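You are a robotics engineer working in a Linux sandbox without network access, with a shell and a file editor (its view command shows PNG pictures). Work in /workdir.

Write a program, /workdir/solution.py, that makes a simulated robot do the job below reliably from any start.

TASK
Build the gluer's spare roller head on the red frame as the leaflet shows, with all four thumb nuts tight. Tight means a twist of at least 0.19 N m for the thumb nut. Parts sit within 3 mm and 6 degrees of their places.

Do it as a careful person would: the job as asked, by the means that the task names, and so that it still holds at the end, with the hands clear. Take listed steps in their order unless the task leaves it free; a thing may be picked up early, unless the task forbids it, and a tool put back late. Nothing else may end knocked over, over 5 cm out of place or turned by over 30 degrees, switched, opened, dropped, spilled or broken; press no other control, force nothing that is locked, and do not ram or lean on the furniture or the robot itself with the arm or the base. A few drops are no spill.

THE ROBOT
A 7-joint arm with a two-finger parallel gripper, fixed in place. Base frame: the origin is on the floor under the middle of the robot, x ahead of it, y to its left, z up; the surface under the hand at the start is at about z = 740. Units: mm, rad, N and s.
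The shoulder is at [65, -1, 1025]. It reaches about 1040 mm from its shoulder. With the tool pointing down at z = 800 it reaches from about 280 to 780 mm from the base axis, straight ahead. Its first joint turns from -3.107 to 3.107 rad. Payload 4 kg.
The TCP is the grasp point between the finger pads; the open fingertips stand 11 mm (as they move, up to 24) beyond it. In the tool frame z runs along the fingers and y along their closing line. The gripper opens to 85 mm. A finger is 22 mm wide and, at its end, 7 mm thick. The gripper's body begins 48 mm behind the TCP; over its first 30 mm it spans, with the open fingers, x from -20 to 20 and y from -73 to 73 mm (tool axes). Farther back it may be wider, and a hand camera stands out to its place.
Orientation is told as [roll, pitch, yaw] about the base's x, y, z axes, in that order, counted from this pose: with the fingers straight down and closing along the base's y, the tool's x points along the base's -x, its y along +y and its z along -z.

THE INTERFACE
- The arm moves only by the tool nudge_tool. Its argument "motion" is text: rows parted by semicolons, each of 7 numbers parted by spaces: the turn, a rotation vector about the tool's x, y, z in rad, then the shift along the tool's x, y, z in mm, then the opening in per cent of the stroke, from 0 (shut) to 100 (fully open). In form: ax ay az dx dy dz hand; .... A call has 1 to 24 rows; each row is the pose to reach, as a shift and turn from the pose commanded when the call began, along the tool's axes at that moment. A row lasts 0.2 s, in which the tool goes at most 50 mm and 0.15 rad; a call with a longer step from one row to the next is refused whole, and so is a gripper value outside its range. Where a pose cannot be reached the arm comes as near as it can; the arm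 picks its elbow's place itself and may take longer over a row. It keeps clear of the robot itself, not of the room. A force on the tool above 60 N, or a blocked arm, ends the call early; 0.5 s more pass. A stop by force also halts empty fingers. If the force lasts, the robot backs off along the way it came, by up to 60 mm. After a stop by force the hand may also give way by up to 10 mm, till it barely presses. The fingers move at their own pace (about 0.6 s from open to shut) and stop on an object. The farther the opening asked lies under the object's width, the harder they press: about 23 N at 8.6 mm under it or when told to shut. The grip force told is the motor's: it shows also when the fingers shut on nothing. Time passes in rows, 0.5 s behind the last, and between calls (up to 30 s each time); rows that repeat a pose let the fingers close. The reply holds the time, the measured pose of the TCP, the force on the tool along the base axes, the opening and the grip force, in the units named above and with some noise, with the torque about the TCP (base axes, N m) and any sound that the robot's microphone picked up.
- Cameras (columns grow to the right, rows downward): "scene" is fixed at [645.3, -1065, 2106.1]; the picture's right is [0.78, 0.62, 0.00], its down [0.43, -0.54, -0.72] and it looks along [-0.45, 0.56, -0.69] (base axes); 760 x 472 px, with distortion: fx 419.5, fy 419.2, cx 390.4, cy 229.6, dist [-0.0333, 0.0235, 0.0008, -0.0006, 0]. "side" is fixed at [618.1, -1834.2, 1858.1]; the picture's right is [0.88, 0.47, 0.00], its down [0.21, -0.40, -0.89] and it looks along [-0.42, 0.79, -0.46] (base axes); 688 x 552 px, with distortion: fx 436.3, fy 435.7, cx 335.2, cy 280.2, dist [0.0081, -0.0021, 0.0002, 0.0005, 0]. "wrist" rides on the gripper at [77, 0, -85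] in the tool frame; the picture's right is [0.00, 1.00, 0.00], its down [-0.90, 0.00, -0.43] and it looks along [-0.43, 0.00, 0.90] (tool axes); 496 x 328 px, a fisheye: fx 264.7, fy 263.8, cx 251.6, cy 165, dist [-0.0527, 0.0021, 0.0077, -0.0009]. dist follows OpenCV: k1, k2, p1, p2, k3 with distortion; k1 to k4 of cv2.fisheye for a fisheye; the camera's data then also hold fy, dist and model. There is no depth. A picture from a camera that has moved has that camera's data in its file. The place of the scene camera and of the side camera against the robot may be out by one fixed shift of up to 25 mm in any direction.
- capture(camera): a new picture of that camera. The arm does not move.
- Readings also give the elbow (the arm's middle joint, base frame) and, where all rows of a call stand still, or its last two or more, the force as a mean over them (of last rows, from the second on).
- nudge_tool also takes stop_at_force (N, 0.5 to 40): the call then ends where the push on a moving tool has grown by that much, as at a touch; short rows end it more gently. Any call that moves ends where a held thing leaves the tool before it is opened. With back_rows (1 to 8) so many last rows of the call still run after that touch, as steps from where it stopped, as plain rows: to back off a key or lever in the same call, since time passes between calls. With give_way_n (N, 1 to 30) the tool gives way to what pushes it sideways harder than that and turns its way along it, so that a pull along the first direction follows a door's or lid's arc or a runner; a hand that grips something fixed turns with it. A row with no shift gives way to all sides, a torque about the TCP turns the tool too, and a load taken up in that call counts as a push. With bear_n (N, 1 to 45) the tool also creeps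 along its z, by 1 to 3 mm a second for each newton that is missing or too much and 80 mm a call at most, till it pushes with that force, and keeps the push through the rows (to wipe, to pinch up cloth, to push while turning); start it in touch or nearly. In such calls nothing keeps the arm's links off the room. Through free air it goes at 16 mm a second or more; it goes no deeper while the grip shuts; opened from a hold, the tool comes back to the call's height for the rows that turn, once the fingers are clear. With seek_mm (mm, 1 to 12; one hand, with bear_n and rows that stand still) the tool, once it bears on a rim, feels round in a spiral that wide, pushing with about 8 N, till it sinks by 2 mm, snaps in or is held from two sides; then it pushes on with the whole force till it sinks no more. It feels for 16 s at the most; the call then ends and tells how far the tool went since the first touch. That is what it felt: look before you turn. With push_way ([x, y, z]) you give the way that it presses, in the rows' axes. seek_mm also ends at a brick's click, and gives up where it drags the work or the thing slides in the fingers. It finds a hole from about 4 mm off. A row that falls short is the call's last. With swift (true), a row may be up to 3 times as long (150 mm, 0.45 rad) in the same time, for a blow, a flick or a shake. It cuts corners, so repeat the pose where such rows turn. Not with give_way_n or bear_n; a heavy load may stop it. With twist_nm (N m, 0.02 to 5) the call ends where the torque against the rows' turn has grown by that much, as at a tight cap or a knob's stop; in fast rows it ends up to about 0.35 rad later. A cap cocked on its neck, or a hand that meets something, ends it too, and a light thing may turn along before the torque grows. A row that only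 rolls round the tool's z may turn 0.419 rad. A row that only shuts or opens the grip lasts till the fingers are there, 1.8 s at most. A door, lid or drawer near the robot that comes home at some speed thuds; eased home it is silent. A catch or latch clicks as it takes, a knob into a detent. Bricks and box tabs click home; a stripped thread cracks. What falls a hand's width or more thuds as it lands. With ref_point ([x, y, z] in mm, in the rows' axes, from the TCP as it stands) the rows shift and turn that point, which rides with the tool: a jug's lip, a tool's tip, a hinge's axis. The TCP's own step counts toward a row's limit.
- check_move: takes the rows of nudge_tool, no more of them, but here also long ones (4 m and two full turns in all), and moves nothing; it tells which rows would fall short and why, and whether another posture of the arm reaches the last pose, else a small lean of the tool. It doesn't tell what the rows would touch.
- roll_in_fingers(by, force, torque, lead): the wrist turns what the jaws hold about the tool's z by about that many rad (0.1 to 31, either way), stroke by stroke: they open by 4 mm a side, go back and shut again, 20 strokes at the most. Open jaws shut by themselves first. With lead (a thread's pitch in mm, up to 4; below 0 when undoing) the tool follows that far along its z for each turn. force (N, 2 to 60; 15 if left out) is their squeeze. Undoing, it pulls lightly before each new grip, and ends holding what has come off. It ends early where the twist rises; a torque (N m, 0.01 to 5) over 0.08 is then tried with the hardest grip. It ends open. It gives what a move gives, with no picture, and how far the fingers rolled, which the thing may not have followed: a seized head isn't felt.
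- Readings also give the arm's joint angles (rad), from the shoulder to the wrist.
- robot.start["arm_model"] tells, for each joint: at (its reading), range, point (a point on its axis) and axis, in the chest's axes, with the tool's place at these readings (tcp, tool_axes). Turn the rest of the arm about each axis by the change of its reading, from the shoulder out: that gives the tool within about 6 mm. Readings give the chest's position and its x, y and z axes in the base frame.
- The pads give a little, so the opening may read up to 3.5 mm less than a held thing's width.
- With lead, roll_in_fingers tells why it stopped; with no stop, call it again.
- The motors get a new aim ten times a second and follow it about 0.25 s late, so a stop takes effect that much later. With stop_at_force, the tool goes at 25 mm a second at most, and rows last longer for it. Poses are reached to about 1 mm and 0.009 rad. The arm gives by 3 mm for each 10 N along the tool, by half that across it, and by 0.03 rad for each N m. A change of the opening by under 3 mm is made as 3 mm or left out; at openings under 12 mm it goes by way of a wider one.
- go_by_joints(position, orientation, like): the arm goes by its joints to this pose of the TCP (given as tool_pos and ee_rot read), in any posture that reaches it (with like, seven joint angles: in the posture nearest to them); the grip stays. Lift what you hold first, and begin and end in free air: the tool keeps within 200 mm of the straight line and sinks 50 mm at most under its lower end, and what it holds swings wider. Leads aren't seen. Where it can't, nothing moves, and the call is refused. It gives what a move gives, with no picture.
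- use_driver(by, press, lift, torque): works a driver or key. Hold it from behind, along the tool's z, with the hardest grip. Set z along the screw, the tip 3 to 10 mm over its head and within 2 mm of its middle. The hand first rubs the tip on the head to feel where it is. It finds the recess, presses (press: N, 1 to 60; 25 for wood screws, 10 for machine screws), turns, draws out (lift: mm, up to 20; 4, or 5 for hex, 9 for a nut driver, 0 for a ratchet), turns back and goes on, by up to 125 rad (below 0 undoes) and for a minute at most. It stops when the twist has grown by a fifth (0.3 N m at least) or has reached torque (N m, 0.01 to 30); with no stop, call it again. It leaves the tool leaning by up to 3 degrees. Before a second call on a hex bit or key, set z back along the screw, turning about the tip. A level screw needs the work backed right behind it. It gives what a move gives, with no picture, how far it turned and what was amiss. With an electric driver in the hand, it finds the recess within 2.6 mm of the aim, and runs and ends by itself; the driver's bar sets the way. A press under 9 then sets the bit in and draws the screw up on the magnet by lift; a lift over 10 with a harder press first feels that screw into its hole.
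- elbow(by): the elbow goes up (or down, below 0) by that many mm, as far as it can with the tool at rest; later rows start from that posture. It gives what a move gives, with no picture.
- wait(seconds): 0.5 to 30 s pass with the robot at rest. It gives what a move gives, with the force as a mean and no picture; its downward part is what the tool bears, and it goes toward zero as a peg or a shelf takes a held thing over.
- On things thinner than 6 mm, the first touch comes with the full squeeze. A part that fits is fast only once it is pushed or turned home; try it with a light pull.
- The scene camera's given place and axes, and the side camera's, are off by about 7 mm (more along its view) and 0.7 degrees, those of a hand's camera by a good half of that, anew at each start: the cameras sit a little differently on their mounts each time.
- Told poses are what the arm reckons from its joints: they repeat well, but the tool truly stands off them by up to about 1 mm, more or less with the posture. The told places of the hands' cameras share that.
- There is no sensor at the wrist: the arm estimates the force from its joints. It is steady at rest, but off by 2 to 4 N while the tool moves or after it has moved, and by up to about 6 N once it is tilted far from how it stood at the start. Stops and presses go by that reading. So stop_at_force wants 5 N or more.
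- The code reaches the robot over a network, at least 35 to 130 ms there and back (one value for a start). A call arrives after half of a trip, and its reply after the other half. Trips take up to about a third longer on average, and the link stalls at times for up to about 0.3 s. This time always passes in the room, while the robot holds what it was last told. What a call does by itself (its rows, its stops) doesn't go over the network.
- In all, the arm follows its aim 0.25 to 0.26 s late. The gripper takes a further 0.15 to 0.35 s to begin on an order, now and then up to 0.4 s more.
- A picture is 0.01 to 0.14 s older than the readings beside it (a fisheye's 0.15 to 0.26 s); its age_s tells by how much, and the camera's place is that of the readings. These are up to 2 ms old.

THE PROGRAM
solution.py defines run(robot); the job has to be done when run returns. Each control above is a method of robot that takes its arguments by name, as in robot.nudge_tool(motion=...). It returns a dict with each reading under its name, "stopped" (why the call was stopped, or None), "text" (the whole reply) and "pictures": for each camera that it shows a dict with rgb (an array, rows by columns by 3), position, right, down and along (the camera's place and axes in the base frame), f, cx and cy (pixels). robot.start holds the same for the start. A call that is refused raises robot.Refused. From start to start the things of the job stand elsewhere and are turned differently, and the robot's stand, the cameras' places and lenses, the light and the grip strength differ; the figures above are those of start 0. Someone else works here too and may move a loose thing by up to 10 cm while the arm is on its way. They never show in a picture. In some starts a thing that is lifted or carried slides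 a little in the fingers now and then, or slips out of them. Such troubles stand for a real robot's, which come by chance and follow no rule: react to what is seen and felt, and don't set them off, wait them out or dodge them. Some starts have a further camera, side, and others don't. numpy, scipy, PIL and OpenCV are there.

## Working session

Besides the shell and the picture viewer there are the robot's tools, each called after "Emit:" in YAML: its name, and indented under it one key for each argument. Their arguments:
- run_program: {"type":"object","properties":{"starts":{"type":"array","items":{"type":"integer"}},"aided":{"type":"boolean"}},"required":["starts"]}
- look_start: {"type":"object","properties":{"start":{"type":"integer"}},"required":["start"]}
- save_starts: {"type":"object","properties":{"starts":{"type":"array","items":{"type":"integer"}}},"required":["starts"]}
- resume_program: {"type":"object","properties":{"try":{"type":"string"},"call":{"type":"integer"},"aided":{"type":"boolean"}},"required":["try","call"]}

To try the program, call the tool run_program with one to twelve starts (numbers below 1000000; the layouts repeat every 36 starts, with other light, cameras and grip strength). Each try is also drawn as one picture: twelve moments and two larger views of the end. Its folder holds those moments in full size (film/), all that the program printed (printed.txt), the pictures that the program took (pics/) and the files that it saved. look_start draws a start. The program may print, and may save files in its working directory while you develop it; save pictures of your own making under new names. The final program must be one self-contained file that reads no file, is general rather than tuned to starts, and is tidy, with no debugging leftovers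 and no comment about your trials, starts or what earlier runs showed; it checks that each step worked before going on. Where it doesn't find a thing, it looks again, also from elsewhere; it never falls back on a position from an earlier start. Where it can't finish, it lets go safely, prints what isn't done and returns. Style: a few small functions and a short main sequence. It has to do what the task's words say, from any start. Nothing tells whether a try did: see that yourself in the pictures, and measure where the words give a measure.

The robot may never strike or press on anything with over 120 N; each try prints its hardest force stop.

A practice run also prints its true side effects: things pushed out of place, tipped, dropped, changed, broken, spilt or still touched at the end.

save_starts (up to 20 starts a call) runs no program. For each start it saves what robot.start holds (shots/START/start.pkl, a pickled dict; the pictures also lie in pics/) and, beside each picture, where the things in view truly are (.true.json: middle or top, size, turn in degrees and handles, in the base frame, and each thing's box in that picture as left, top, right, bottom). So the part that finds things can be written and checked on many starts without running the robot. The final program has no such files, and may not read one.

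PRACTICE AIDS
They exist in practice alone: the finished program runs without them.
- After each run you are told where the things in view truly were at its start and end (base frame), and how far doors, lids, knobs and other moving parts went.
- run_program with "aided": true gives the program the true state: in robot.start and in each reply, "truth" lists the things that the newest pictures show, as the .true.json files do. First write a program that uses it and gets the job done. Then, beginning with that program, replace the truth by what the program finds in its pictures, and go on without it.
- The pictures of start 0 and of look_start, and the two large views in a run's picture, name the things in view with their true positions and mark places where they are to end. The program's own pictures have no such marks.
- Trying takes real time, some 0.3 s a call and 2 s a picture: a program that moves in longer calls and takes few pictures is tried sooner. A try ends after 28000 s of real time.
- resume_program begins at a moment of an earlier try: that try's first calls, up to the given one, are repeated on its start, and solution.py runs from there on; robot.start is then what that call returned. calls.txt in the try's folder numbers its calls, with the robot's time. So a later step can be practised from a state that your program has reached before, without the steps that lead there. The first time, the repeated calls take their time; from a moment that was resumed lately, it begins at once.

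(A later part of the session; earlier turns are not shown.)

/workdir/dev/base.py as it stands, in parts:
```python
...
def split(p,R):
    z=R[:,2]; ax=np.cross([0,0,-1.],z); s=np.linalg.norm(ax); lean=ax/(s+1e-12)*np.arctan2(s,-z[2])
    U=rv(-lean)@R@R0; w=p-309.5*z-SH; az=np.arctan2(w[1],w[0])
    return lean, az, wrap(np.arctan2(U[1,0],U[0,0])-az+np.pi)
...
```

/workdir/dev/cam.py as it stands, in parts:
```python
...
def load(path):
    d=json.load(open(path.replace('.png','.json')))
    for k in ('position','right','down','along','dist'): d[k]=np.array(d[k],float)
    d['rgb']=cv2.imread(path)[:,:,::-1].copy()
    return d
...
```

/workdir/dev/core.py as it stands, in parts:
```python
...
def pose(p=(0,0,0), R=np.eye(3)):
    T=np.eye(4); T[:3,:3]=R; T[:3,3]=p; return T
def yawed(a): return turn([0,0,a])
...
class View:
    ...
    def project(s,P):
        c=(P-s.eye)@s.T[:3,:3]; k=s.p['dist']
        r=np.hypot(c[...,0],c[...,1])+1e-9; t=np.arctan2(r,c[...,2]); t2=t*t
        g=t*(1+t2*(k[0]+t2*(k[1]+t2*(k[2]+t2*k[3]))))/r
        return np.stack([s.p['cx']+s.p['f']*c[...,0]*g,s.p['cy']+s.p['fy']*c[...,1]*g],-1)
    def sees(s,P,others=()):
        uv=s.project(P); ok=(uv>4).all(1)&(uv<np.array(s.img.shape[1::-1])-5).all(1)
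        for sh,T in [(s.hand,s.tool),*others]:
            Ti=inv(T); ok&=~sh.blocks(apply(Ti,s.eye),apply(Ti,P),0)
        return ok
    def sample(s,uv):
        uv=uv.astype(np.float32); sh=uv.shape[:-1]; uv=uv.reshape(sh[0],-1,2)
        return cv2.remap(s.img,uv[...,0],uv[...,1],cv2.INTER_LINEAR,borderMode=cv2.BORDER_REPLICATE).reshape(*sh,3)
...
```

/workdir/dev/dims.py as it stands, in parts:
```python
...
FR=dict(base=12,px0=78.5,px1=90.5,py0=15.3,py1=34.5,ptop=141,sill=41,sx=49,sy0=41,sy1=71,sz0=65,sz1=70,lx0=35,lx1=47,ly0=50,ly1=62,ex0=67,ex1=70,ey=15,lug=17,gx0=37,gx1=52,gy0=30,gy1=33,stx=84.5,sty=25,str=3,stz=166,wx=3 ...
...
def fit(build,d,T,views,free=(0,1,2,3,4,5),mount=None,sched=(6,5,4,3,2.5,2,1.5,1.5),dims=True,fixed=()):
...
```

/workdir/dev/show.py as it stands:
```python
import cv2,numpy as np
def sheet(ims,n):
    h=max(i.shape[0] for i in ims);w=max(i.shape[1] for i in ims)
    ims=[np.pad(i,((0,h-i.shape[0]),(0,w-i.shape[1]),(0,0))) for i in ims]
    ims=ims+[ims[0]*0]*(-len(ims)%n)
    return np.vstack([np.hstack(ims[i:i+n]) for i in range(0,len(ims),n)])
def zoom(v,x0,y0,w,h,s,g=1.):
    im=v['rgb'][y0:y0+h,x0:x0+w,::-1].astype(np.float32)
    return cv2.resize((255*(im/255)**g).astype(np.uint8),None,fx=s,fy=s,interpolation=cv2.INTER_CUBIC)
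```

View /workdir/pics/a.png

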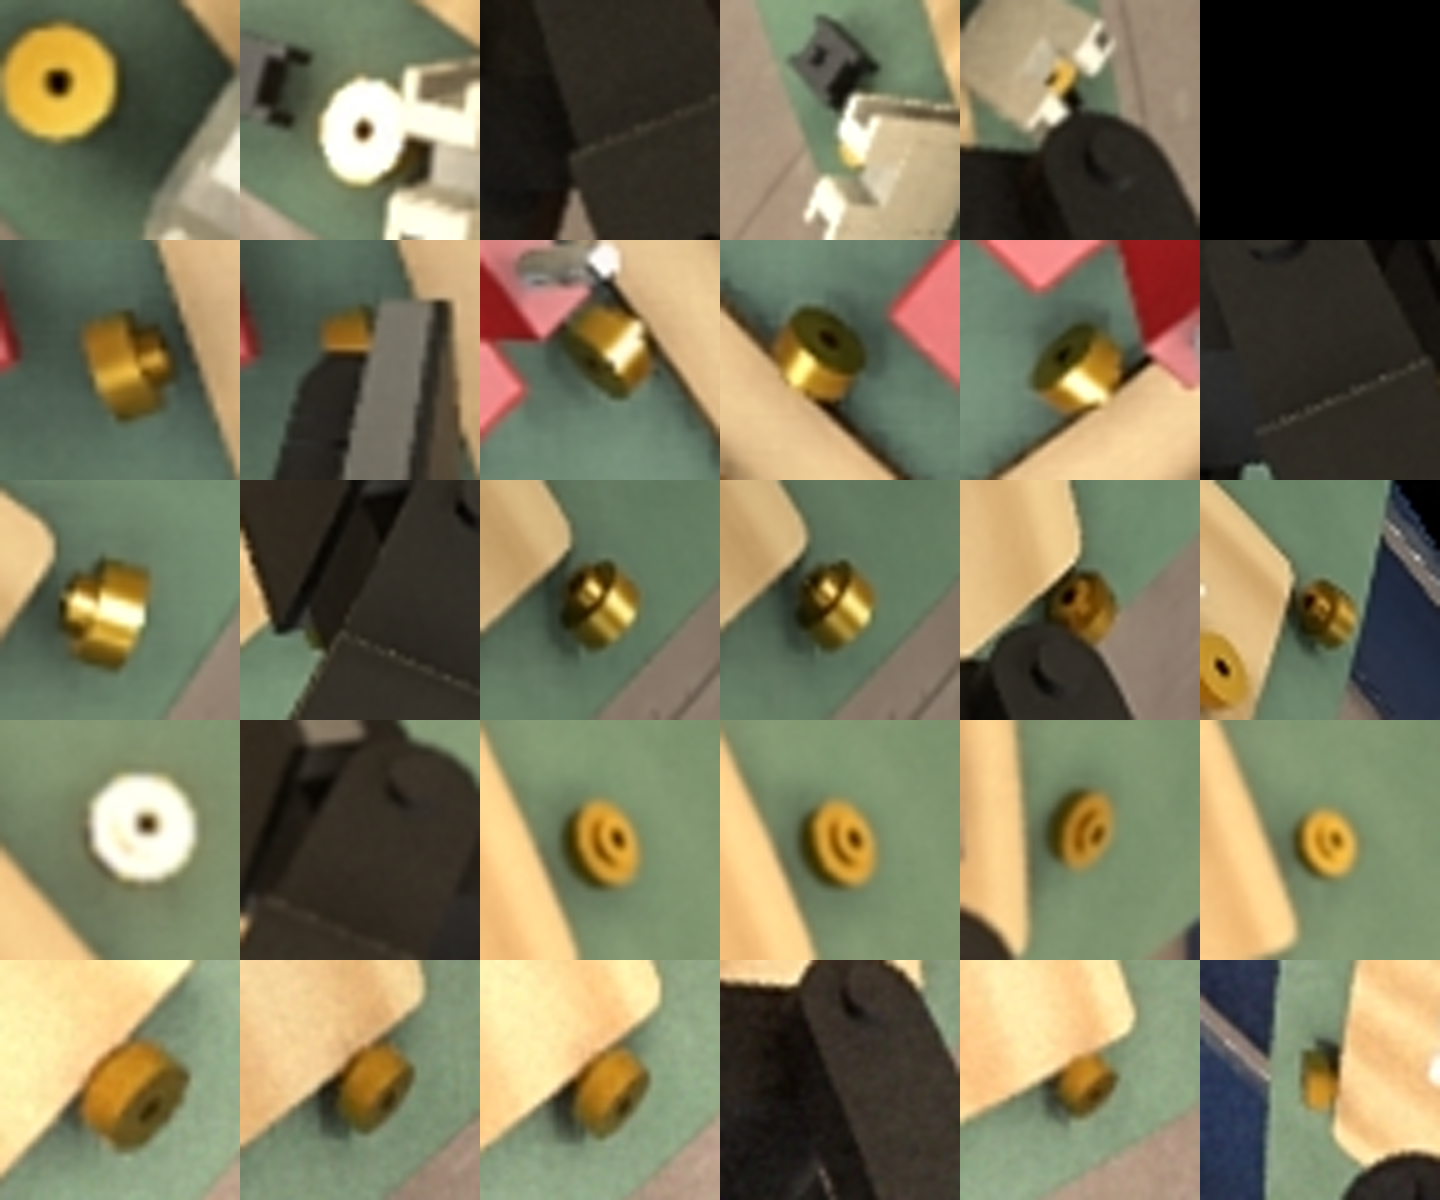

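```bash
cd /workdir && cat > dev/col.py <<'E'
import sys,pickle; sys.path.insert(0,'dev')
from dims import *
import cam
FR.update(base=12.5,px0=79.3,px1=91,py0=15.1,py1=35,ptop=142.5,sill=40,sx=50,sy0=41.6,sy1=72,sz0=65,sz1=71,lx0=39.5,lx1=49.5,ly0=52,ly1=70,lug=20.4,stx=85.2,sty=26,stz=166,wy=63.2,ny=63.2,pz=80.4,gx1=53)
out={}
for s in (0,1,3,4,5,11,12,14,15,16,17,19):
    A=pickle.load(open(f'runs/007_start{s}/views.pkl','rb'))
    F=[t for t in A[0]['truth'] if t['name']=='roller frame'][0]
    V=[View(p) for p in A[1:5]+[A[0],A[5],A[12]]]
    import io,contextlib
    with contextlib.redirect_stdout(io.StringIO()) as f:
        d,T,m=fit(frame,FR,pose([*F['centre'][:2],740],yawed(np.radians(F['yaw']))),V,mount=np.zeros(6),free=(0,1,5),sched=(10,8,6,5,4,3,2.5,2,1.5,1.5),dims=False)
    print(s,F['centre'],F['yaw'],f.getvalue().split('pose')[1].strip())
    out[s]=(T,m)
pickle.dump(out,open('dev/mounts.pkl','wb'))
E
python dev/col.py
```

```text
0 [480.0, 292.0, 823.0] -45.0 [480.3  291.48 740.  ] [  0.     0.   -45.24] med 0.38 [-0.79035683  0.16580201  3.58654111  0.05360988  0.01451226  0.04594941]
1 [501.0, 316.0, 823.0] -131.0 [500.48 317.41 740.  ] [   0.      0.   -131.28] med 0.37 [-1.00503532 -0.28759559  0.26245239 -0.45381245  0.33400367 -0.65780905]
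3 [416.0, 462.0, 823.0] 44.0 [416.65 462.07 740.  ] [ 0.    0.   44.29] med 0.36 [ 3.14368901  3.02953166  1.29599635 -0.08210354  0.83273667 -0.07808492]
4 [559.0, 464.0, 823.0] -122.0 [559.41 464.45 740.  ] [   0.      0.   -121.64] med 0.35 [-1.64509596  3.58388329 -6.83364292  0.27140322  0.72807869 -0.30758898]
5 [420.0, 381.0, 823.0] -134.0 [420.3  380.52 740.  ] [   0.      0.   -134.13] med 0.34 [3.41483109 1.73471668 7.90816017 0.23947989 0.17237543 0.01837346]
11 [507.0, 329.0, 823.0] -54.0 [506.61 328.71 740.  ] [  0.     0.   -53.83] med 0.37 [-0.65052467 -0.36503754  0.17597321 -0.32313478  0.31169573  0.16187043]
12 [566.0, 391.0, 823.0] 55.0 [567.33 391.48 740.  ] [ 0.    0.   54.92] med 0.33 [ 6.91214721e-01  2.42388197e+00  7.10321415e+00 -6.92310841e-01
 -4.25840902e-01 -3.93091247e-03]
14 [472.0, 265.0, 823.0] 53.0 [472.74 265.07 740.  ] [ 0.    0.   52.75] med 0.35 [-2.99296849 -1.33991572 -0.4671932  -0.26294461 -0.28738998 -0.63629385]
15 [449.0, 387.0, 823.0] -130.0 [448.99 387.95 740.  ] [   0.      0.   -129.75] med 0.36 [-1.67695948 -0.14588571  7.09885794 -0.58951235  0.43764697 -0.08249738]
16 [461.0, 358.0, 823.0] 72.0 [460.93 357.06 740.  ] [ 0.    0.   71.85] med 0.36 [ 0.31351813  1.96065571 -8.33804133  0.25053449  0.24686899 -0.58848071]
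17 [423.0, 430.0, 823.0] -143.0 [423.15 430.56 740.  ] [   0.      0.   -143.16] med 0.32 [ 1.89119768 -0.5126778   0.19546564 -0.43725303  0.11929471 -0.65832632]
19 [451.0, 427.0, 823.0] -46.0 [451.46 426.23 740.  ] [  0.     0.   -45.82] med 0.35 [-0.08022187  2.83085742 -0.66733105 -0.18930864  0.80027071  0.71636229]
```

```bash
cd /workdir && cat > dev/col2.py <<'E'
import sys,pickle; sys.path.insert(0,'dev')
from core import *
import cam
MO=pickle.load(open('dev/mounts.pkl','rb'))
S={}
offs={'short bearing block':[(0,11,11),(0,-11,11),(0,0,-4),(5,0,-4)],'tall bearing block':[(0,11,24),(0,-11,24),(0,0,8)],'keeper block':[(0,9,4),(0,-9,4)],'green buffer':[(7,0,9),(-7,0,9),(0,7,9)],'bridge bar':[(0,0,5),(0,12,5)],
'ribbed glue roller':[(x,y,18) for x in(-30,0,30) for y in (-14,0,14)],'chrome roller':[(x,y,14) for x in(-30,0,30) for y in (-12,-5,0,5,12)],'brass feed plate':[(0,0,-4),(20,5,-4),(-20,5,-4)],'stripper comb':[(0,10,-4),(35,10,-4),(-35,10,-4)],'glue trough':[(0,0,-10),(30,10,-10),(-30,-10,-10)],'roller frame':[(0,0,-70),(30,-50,-12),(100,60,-70)]}
for s in MO:
    A=pickle.load(open(f'runs/007_start{s}/views.pkl','rb')); T,m=MO[s]
    V=[View(p,m) for p in A[:13]]
    for t in A[0]['truth']:
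        if t['tilt']>12: continue
        P=np.array(t['centre'])+np.array(offs[t['name']],float)@yawed(np.radians(t['yaw'])).T
        for v in V:
            if np.linalg.norm(P[0,:2]-v.eye[:2])>190: continue
            ok=v.sees(P)
            if ok.any(): S.setdefault(t['name'],[]).append(v.sample(v.project(P[ok])))
    r=[t for t in A[0]['truth'] if 'chrome' in t['name']][0]
    P=np.array(r['centre'])+np.array([(x,y,-26) for x in range(-60,61,20) for y in (-38,38)],float)@yawed(np.radians(r['yaw'])).T
    Q=T[:3,3]+np.array([(x,y,0) for x in(-125,125) for y in(-90,0,90)])@T[:3,:3].T
    a=[];b=[]
    for v in V:
        for nm,X,L in (('wood',P,a),('table',Q,b)):
            ok=v.sees(X)&(np.linalg.norm(X[:,:2]-v.eye[:2],axis=1)<200)
            if ok.any(): S.setdefault(nm,[]).append(v.sample(v.project(X[ok]))); L.append(S[nm][-1])
    print(s,np.median(np.vstack(a),0).round(),np.median(np.vstack(b),0).round())
for k,L in S.items():
    c=np.vstack(L).astype(np.float32); h=cv2.cvtColor(c[None]/255,cv2.COLOR_RGB2HSV)[0]
    h[:,0]=(h[:,0]+60)%360-60
    q=np.percentile(h,[3,15,50,85,97],axis=0)
    print('%-20s'%k,len(c),'H',q[:,0].round(),'S',q[:,1].round(2),'V',q[:,2].round(2))
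E
python dev/col2.py
```

```text
0 [170. 134.  90.] [87. 99. 78.]
1 [185. 144.  95.] [100. 111.  90.]
3 [221. 176. 115.] [111. 124.  95.]
4 [174. 141. 100.] [100. 119.  99.]
5 [146. 118.  78.] [81. 90. 72.]
11 [240. 192. 130.] [115. 133. 106.]
12 [151. 126.  87.] [83. 99. 80.]
14 [190. 156. 106.] [ 99. 116.  94.]
15 [162. 137. 100.] [ 87. 103.  90.]
16 [207. 164. 107.] [105. 117.  90.]
17 [186. 142.  91.] [ 93. 102.  79.]
19 [213. 178. 126.] [ 98. 114.  93.]
roller frame         159 H [-2.  0.  2.  3.  4.] S [0.5  0.57 0.65 0.71 0.8 ] V [0.54 0.66 0.79 0.93 1.  ]
glue trough          72 H [ 19.  30.  40.  62. 256.] S [0.   0.01 0.08 0.2  0.24] V [0.6  0.67 0.81 1.   1.  ]
tall bearing block   130 H [32. 35. 43. 52. 59.] S [0.   0.04 0.12 0.19 0.24] V [0.51 0.66 0.92 1.   1.  ]
keeper block         76 H [  3.  24.  33.  50. 223.] S [0.02 0.03 0.11 0.15 0.18] V [0.23 0.27 0.31 0.4  0.43]
bridge bar           85 H [196. 209. 215. 218. 219.] S [0.34 0.5  0.61 0.65 0.68] V [0.54 0.63 0.88 1.   1.  ]
short bearing block  242 H [39. 40. 48. 60. 60.] S [0.04 0.22 0.6  0.77 0.83] V [0.51 0.76 0.96 1.   1.  ]
green buffer         132 H [100. 108. 115. 122. 128.] S [0.4  0.42 0.47 0.5  0.51] V [0.54 0.58 0.65 0.81 0.92]
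ribbed glue roller   263 H [35. 37. 40. 43. 46.] S [0.28 0.33 0.42 0.52 0.56] V [0.33 0.37 0.46 0.73 0.87]
chrome roller        690 H [27. 33. 39. 44. 69.] S [0.01 0.07 0.24 0.35 0.43] V [0.39 0.48 0.66 0.91 1.  ]
brass feed plate     57 H [38. 38. 40. 50. 77.] S [0.   0.52 0.81 0.85 0.86] V [0.57 0.62 0.74 1.   1.  ]
stripper comb        40 H [153. 154. 160. 166. 168.] S [0.33 0.37 0.43 0.47 0.5 ] V [0.43 0.5  0.63 0.7  0.74]
wood                 599 H [31. 32. 34. 36. 37.] S [0.37 0.41 0.46 0.5  0.53] V [0.54 0.6  0.73 0.87 0.98]
table                349 H [  1.  88. 101. 125. 139.] S [0.16 0.18 0.21 0.24 0.82] V [0.33 0.37 0.44 0.53 0.63]
```

```bash
cd /workdir && cat > dev/col3.py <<'E'
import sys,pickle; sys.path.insert(0,'dev')
from core import *
from show import sheet
COL=dict(red=(-12,12,.42,1,.15,9),table=(65,150,.1,.33,.15,9),wood=(29,37.5,.36,.6,.5,9),brass=(33,70,.63,1,.25,9),glare=(-60,300,0,1,1.3,9),
 green=(100,140,.37,1,.2,9),teal=(145,185,.3,1,.2,9),blue=(185,235,.3,1,.35,9),black=(-60,300,0,.3,0,.4),grey=(-60,65,0,.3,.42,9),olive=(37.5,50,.3,.63,.25,1))
SHOW=dict(red=(0,0,200),table=(40,70,40),wood=(60,90,120),brass=(0,200,255),glare=(150,255,255),green=(0,255,0),teal=(200,200,0),blue=(255,80,0),black=(160,0,160),grey=(200,200,200),olive=(0,140,110))
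def hsv(c):
    h=cv2.cvtColor(c.astype(np.float32)/255,cv2.COLOR_RGB2HSV); h[...,0]=(h[...,0]+60)%360-60; return h
def inr(h,r): return (h[...,0]>=r[0])&(h[...,0]<r[1])&(h[...,1]>=r[2])&(h[...,1]<=r[3])&(h[...,2]>=r[4])&(h[...,2]<r[5])
ims=[]
for s,i in ((5,5),(5,12),(11,5),(11,12),(15,12),(15,8),(3,5),(19,10),(12,7)):
    A=pickle.load(open(f'runs/007_start{s}/views.pkl','rb'))
    c=np.vstack([p['rgb'][::3,::3] for p in A[5:13]]); w=np.median(c[inr(hsv(c),(27,42,.3,.6,.42,1))],0); print(s,w)
    raw=cv2.GaussianBlur(A[i]['rgb'].astype(np.float32),(0,0),.7); h=hsv(raw*np.array([190,150,100])/w)
    o=np.zeros_like(A[i]['rgb'])
    for k,r in COL.items(): o[inr(h,r) if k!='glare' else (raw[...,0]>245)&(raw[...,1]>235)]=SHOW[k]
    ims.append(o)
cv2.imwrite('pics/a.png',sheet(ims,3))
E
python dev/col3.py
```

```text
5 [166. 135.  89.]
5 [166. 135.  89.]
11 [227. 181. 123.]
11 [227. 181. 123.]
15 [169. 141. 103.]
15 [169. 141. 103.]
3 [208. 168. 111.]
19 [203. 168. 120.]
12 [160. 132.  90.]
```

View /workdir/pics/a.png

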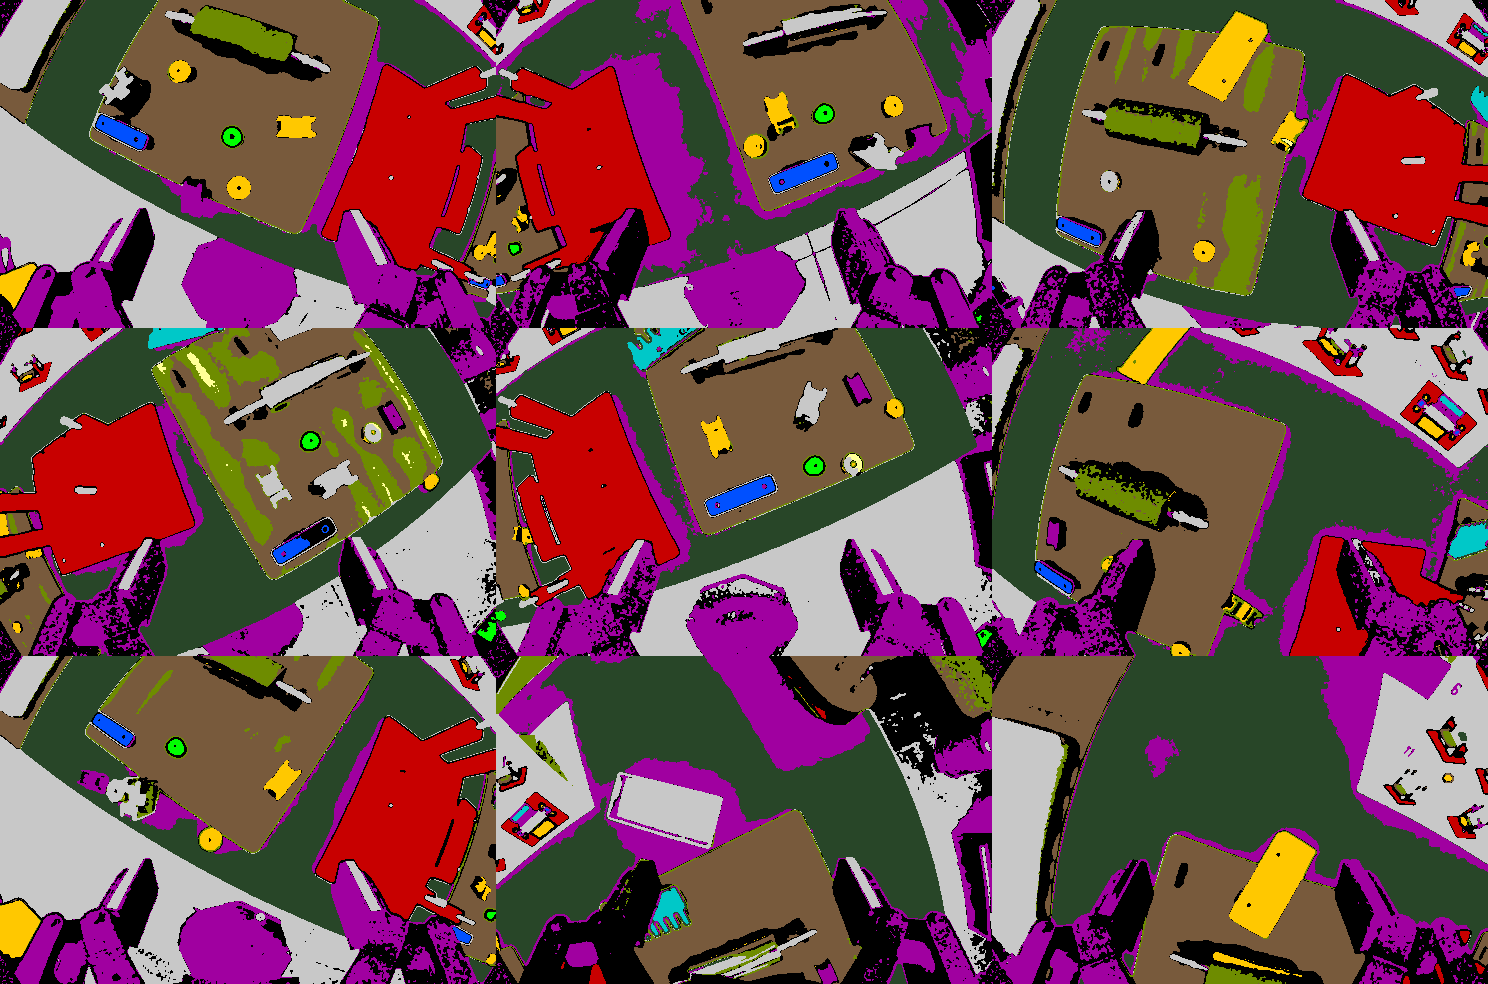

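```bash
cd /workdir && cat > dev/ortho.py <<'E'
import sys,pickle; sys.path.insert(0,'dev')
from core import *
from show import sheet
MO=pickle.load(open('dev/mounts.pkl','rb'))
ims=[]
for s in (0,3,4,5,11,12,14,16,19):
    A=pickle.load(open(f'runs/007_start{s}/views.pkl','rb')); T,m=MO[s]
    V=[View(p,m) for p in A[:13]]
    u=np.array([1,1,0])/2**.5; v=np.array([-1,1,0])/2**.5
    a,b=np.meshgrid(np.arange(1100,200,-2.5),np.arange(560,-680,-2.5),indexing='ij')
    P=a[...,None]*u+b[...,None]*v+[0,0,745]; P=P.reshape(-1,3)
    best=np.full(len(P),1e9); out=np.zeros((len(P),3))
    for w in V:
        ok=w.sees(P); uv=w.project(P); ok&=np.hypot(*(uv-[251,165]).T)<262
        d=np.linalg.norm(P[:,:2]-w.eye[:2],axis=1)/(w.eye[2]-745); m_=ok&(d<best); best[m_]=d[m_]
        out[m_]=w.sample(uv.reshape(*a.shape,2)).reshape(-1,3)[m_]
    im=np.ascontiguousarray(out.reshape(*a.shape,3)[:,:,::-1].astype(np.uint8))
    c=(int((560+42.4)/2.5),int((1100-42.4)/2.5))
    for r in (300,705): cv2.circle(im,c,int(r/2.5),(255,255,255),1)
    cv2.putText(im,str(s),(5,25),0,.8,(0,255,255),2); ims.append(im)
cv2.imwrite('pics/a.png',sheet(ims,3))
E
python dev/ortho.py
```

```text
(no output)
```

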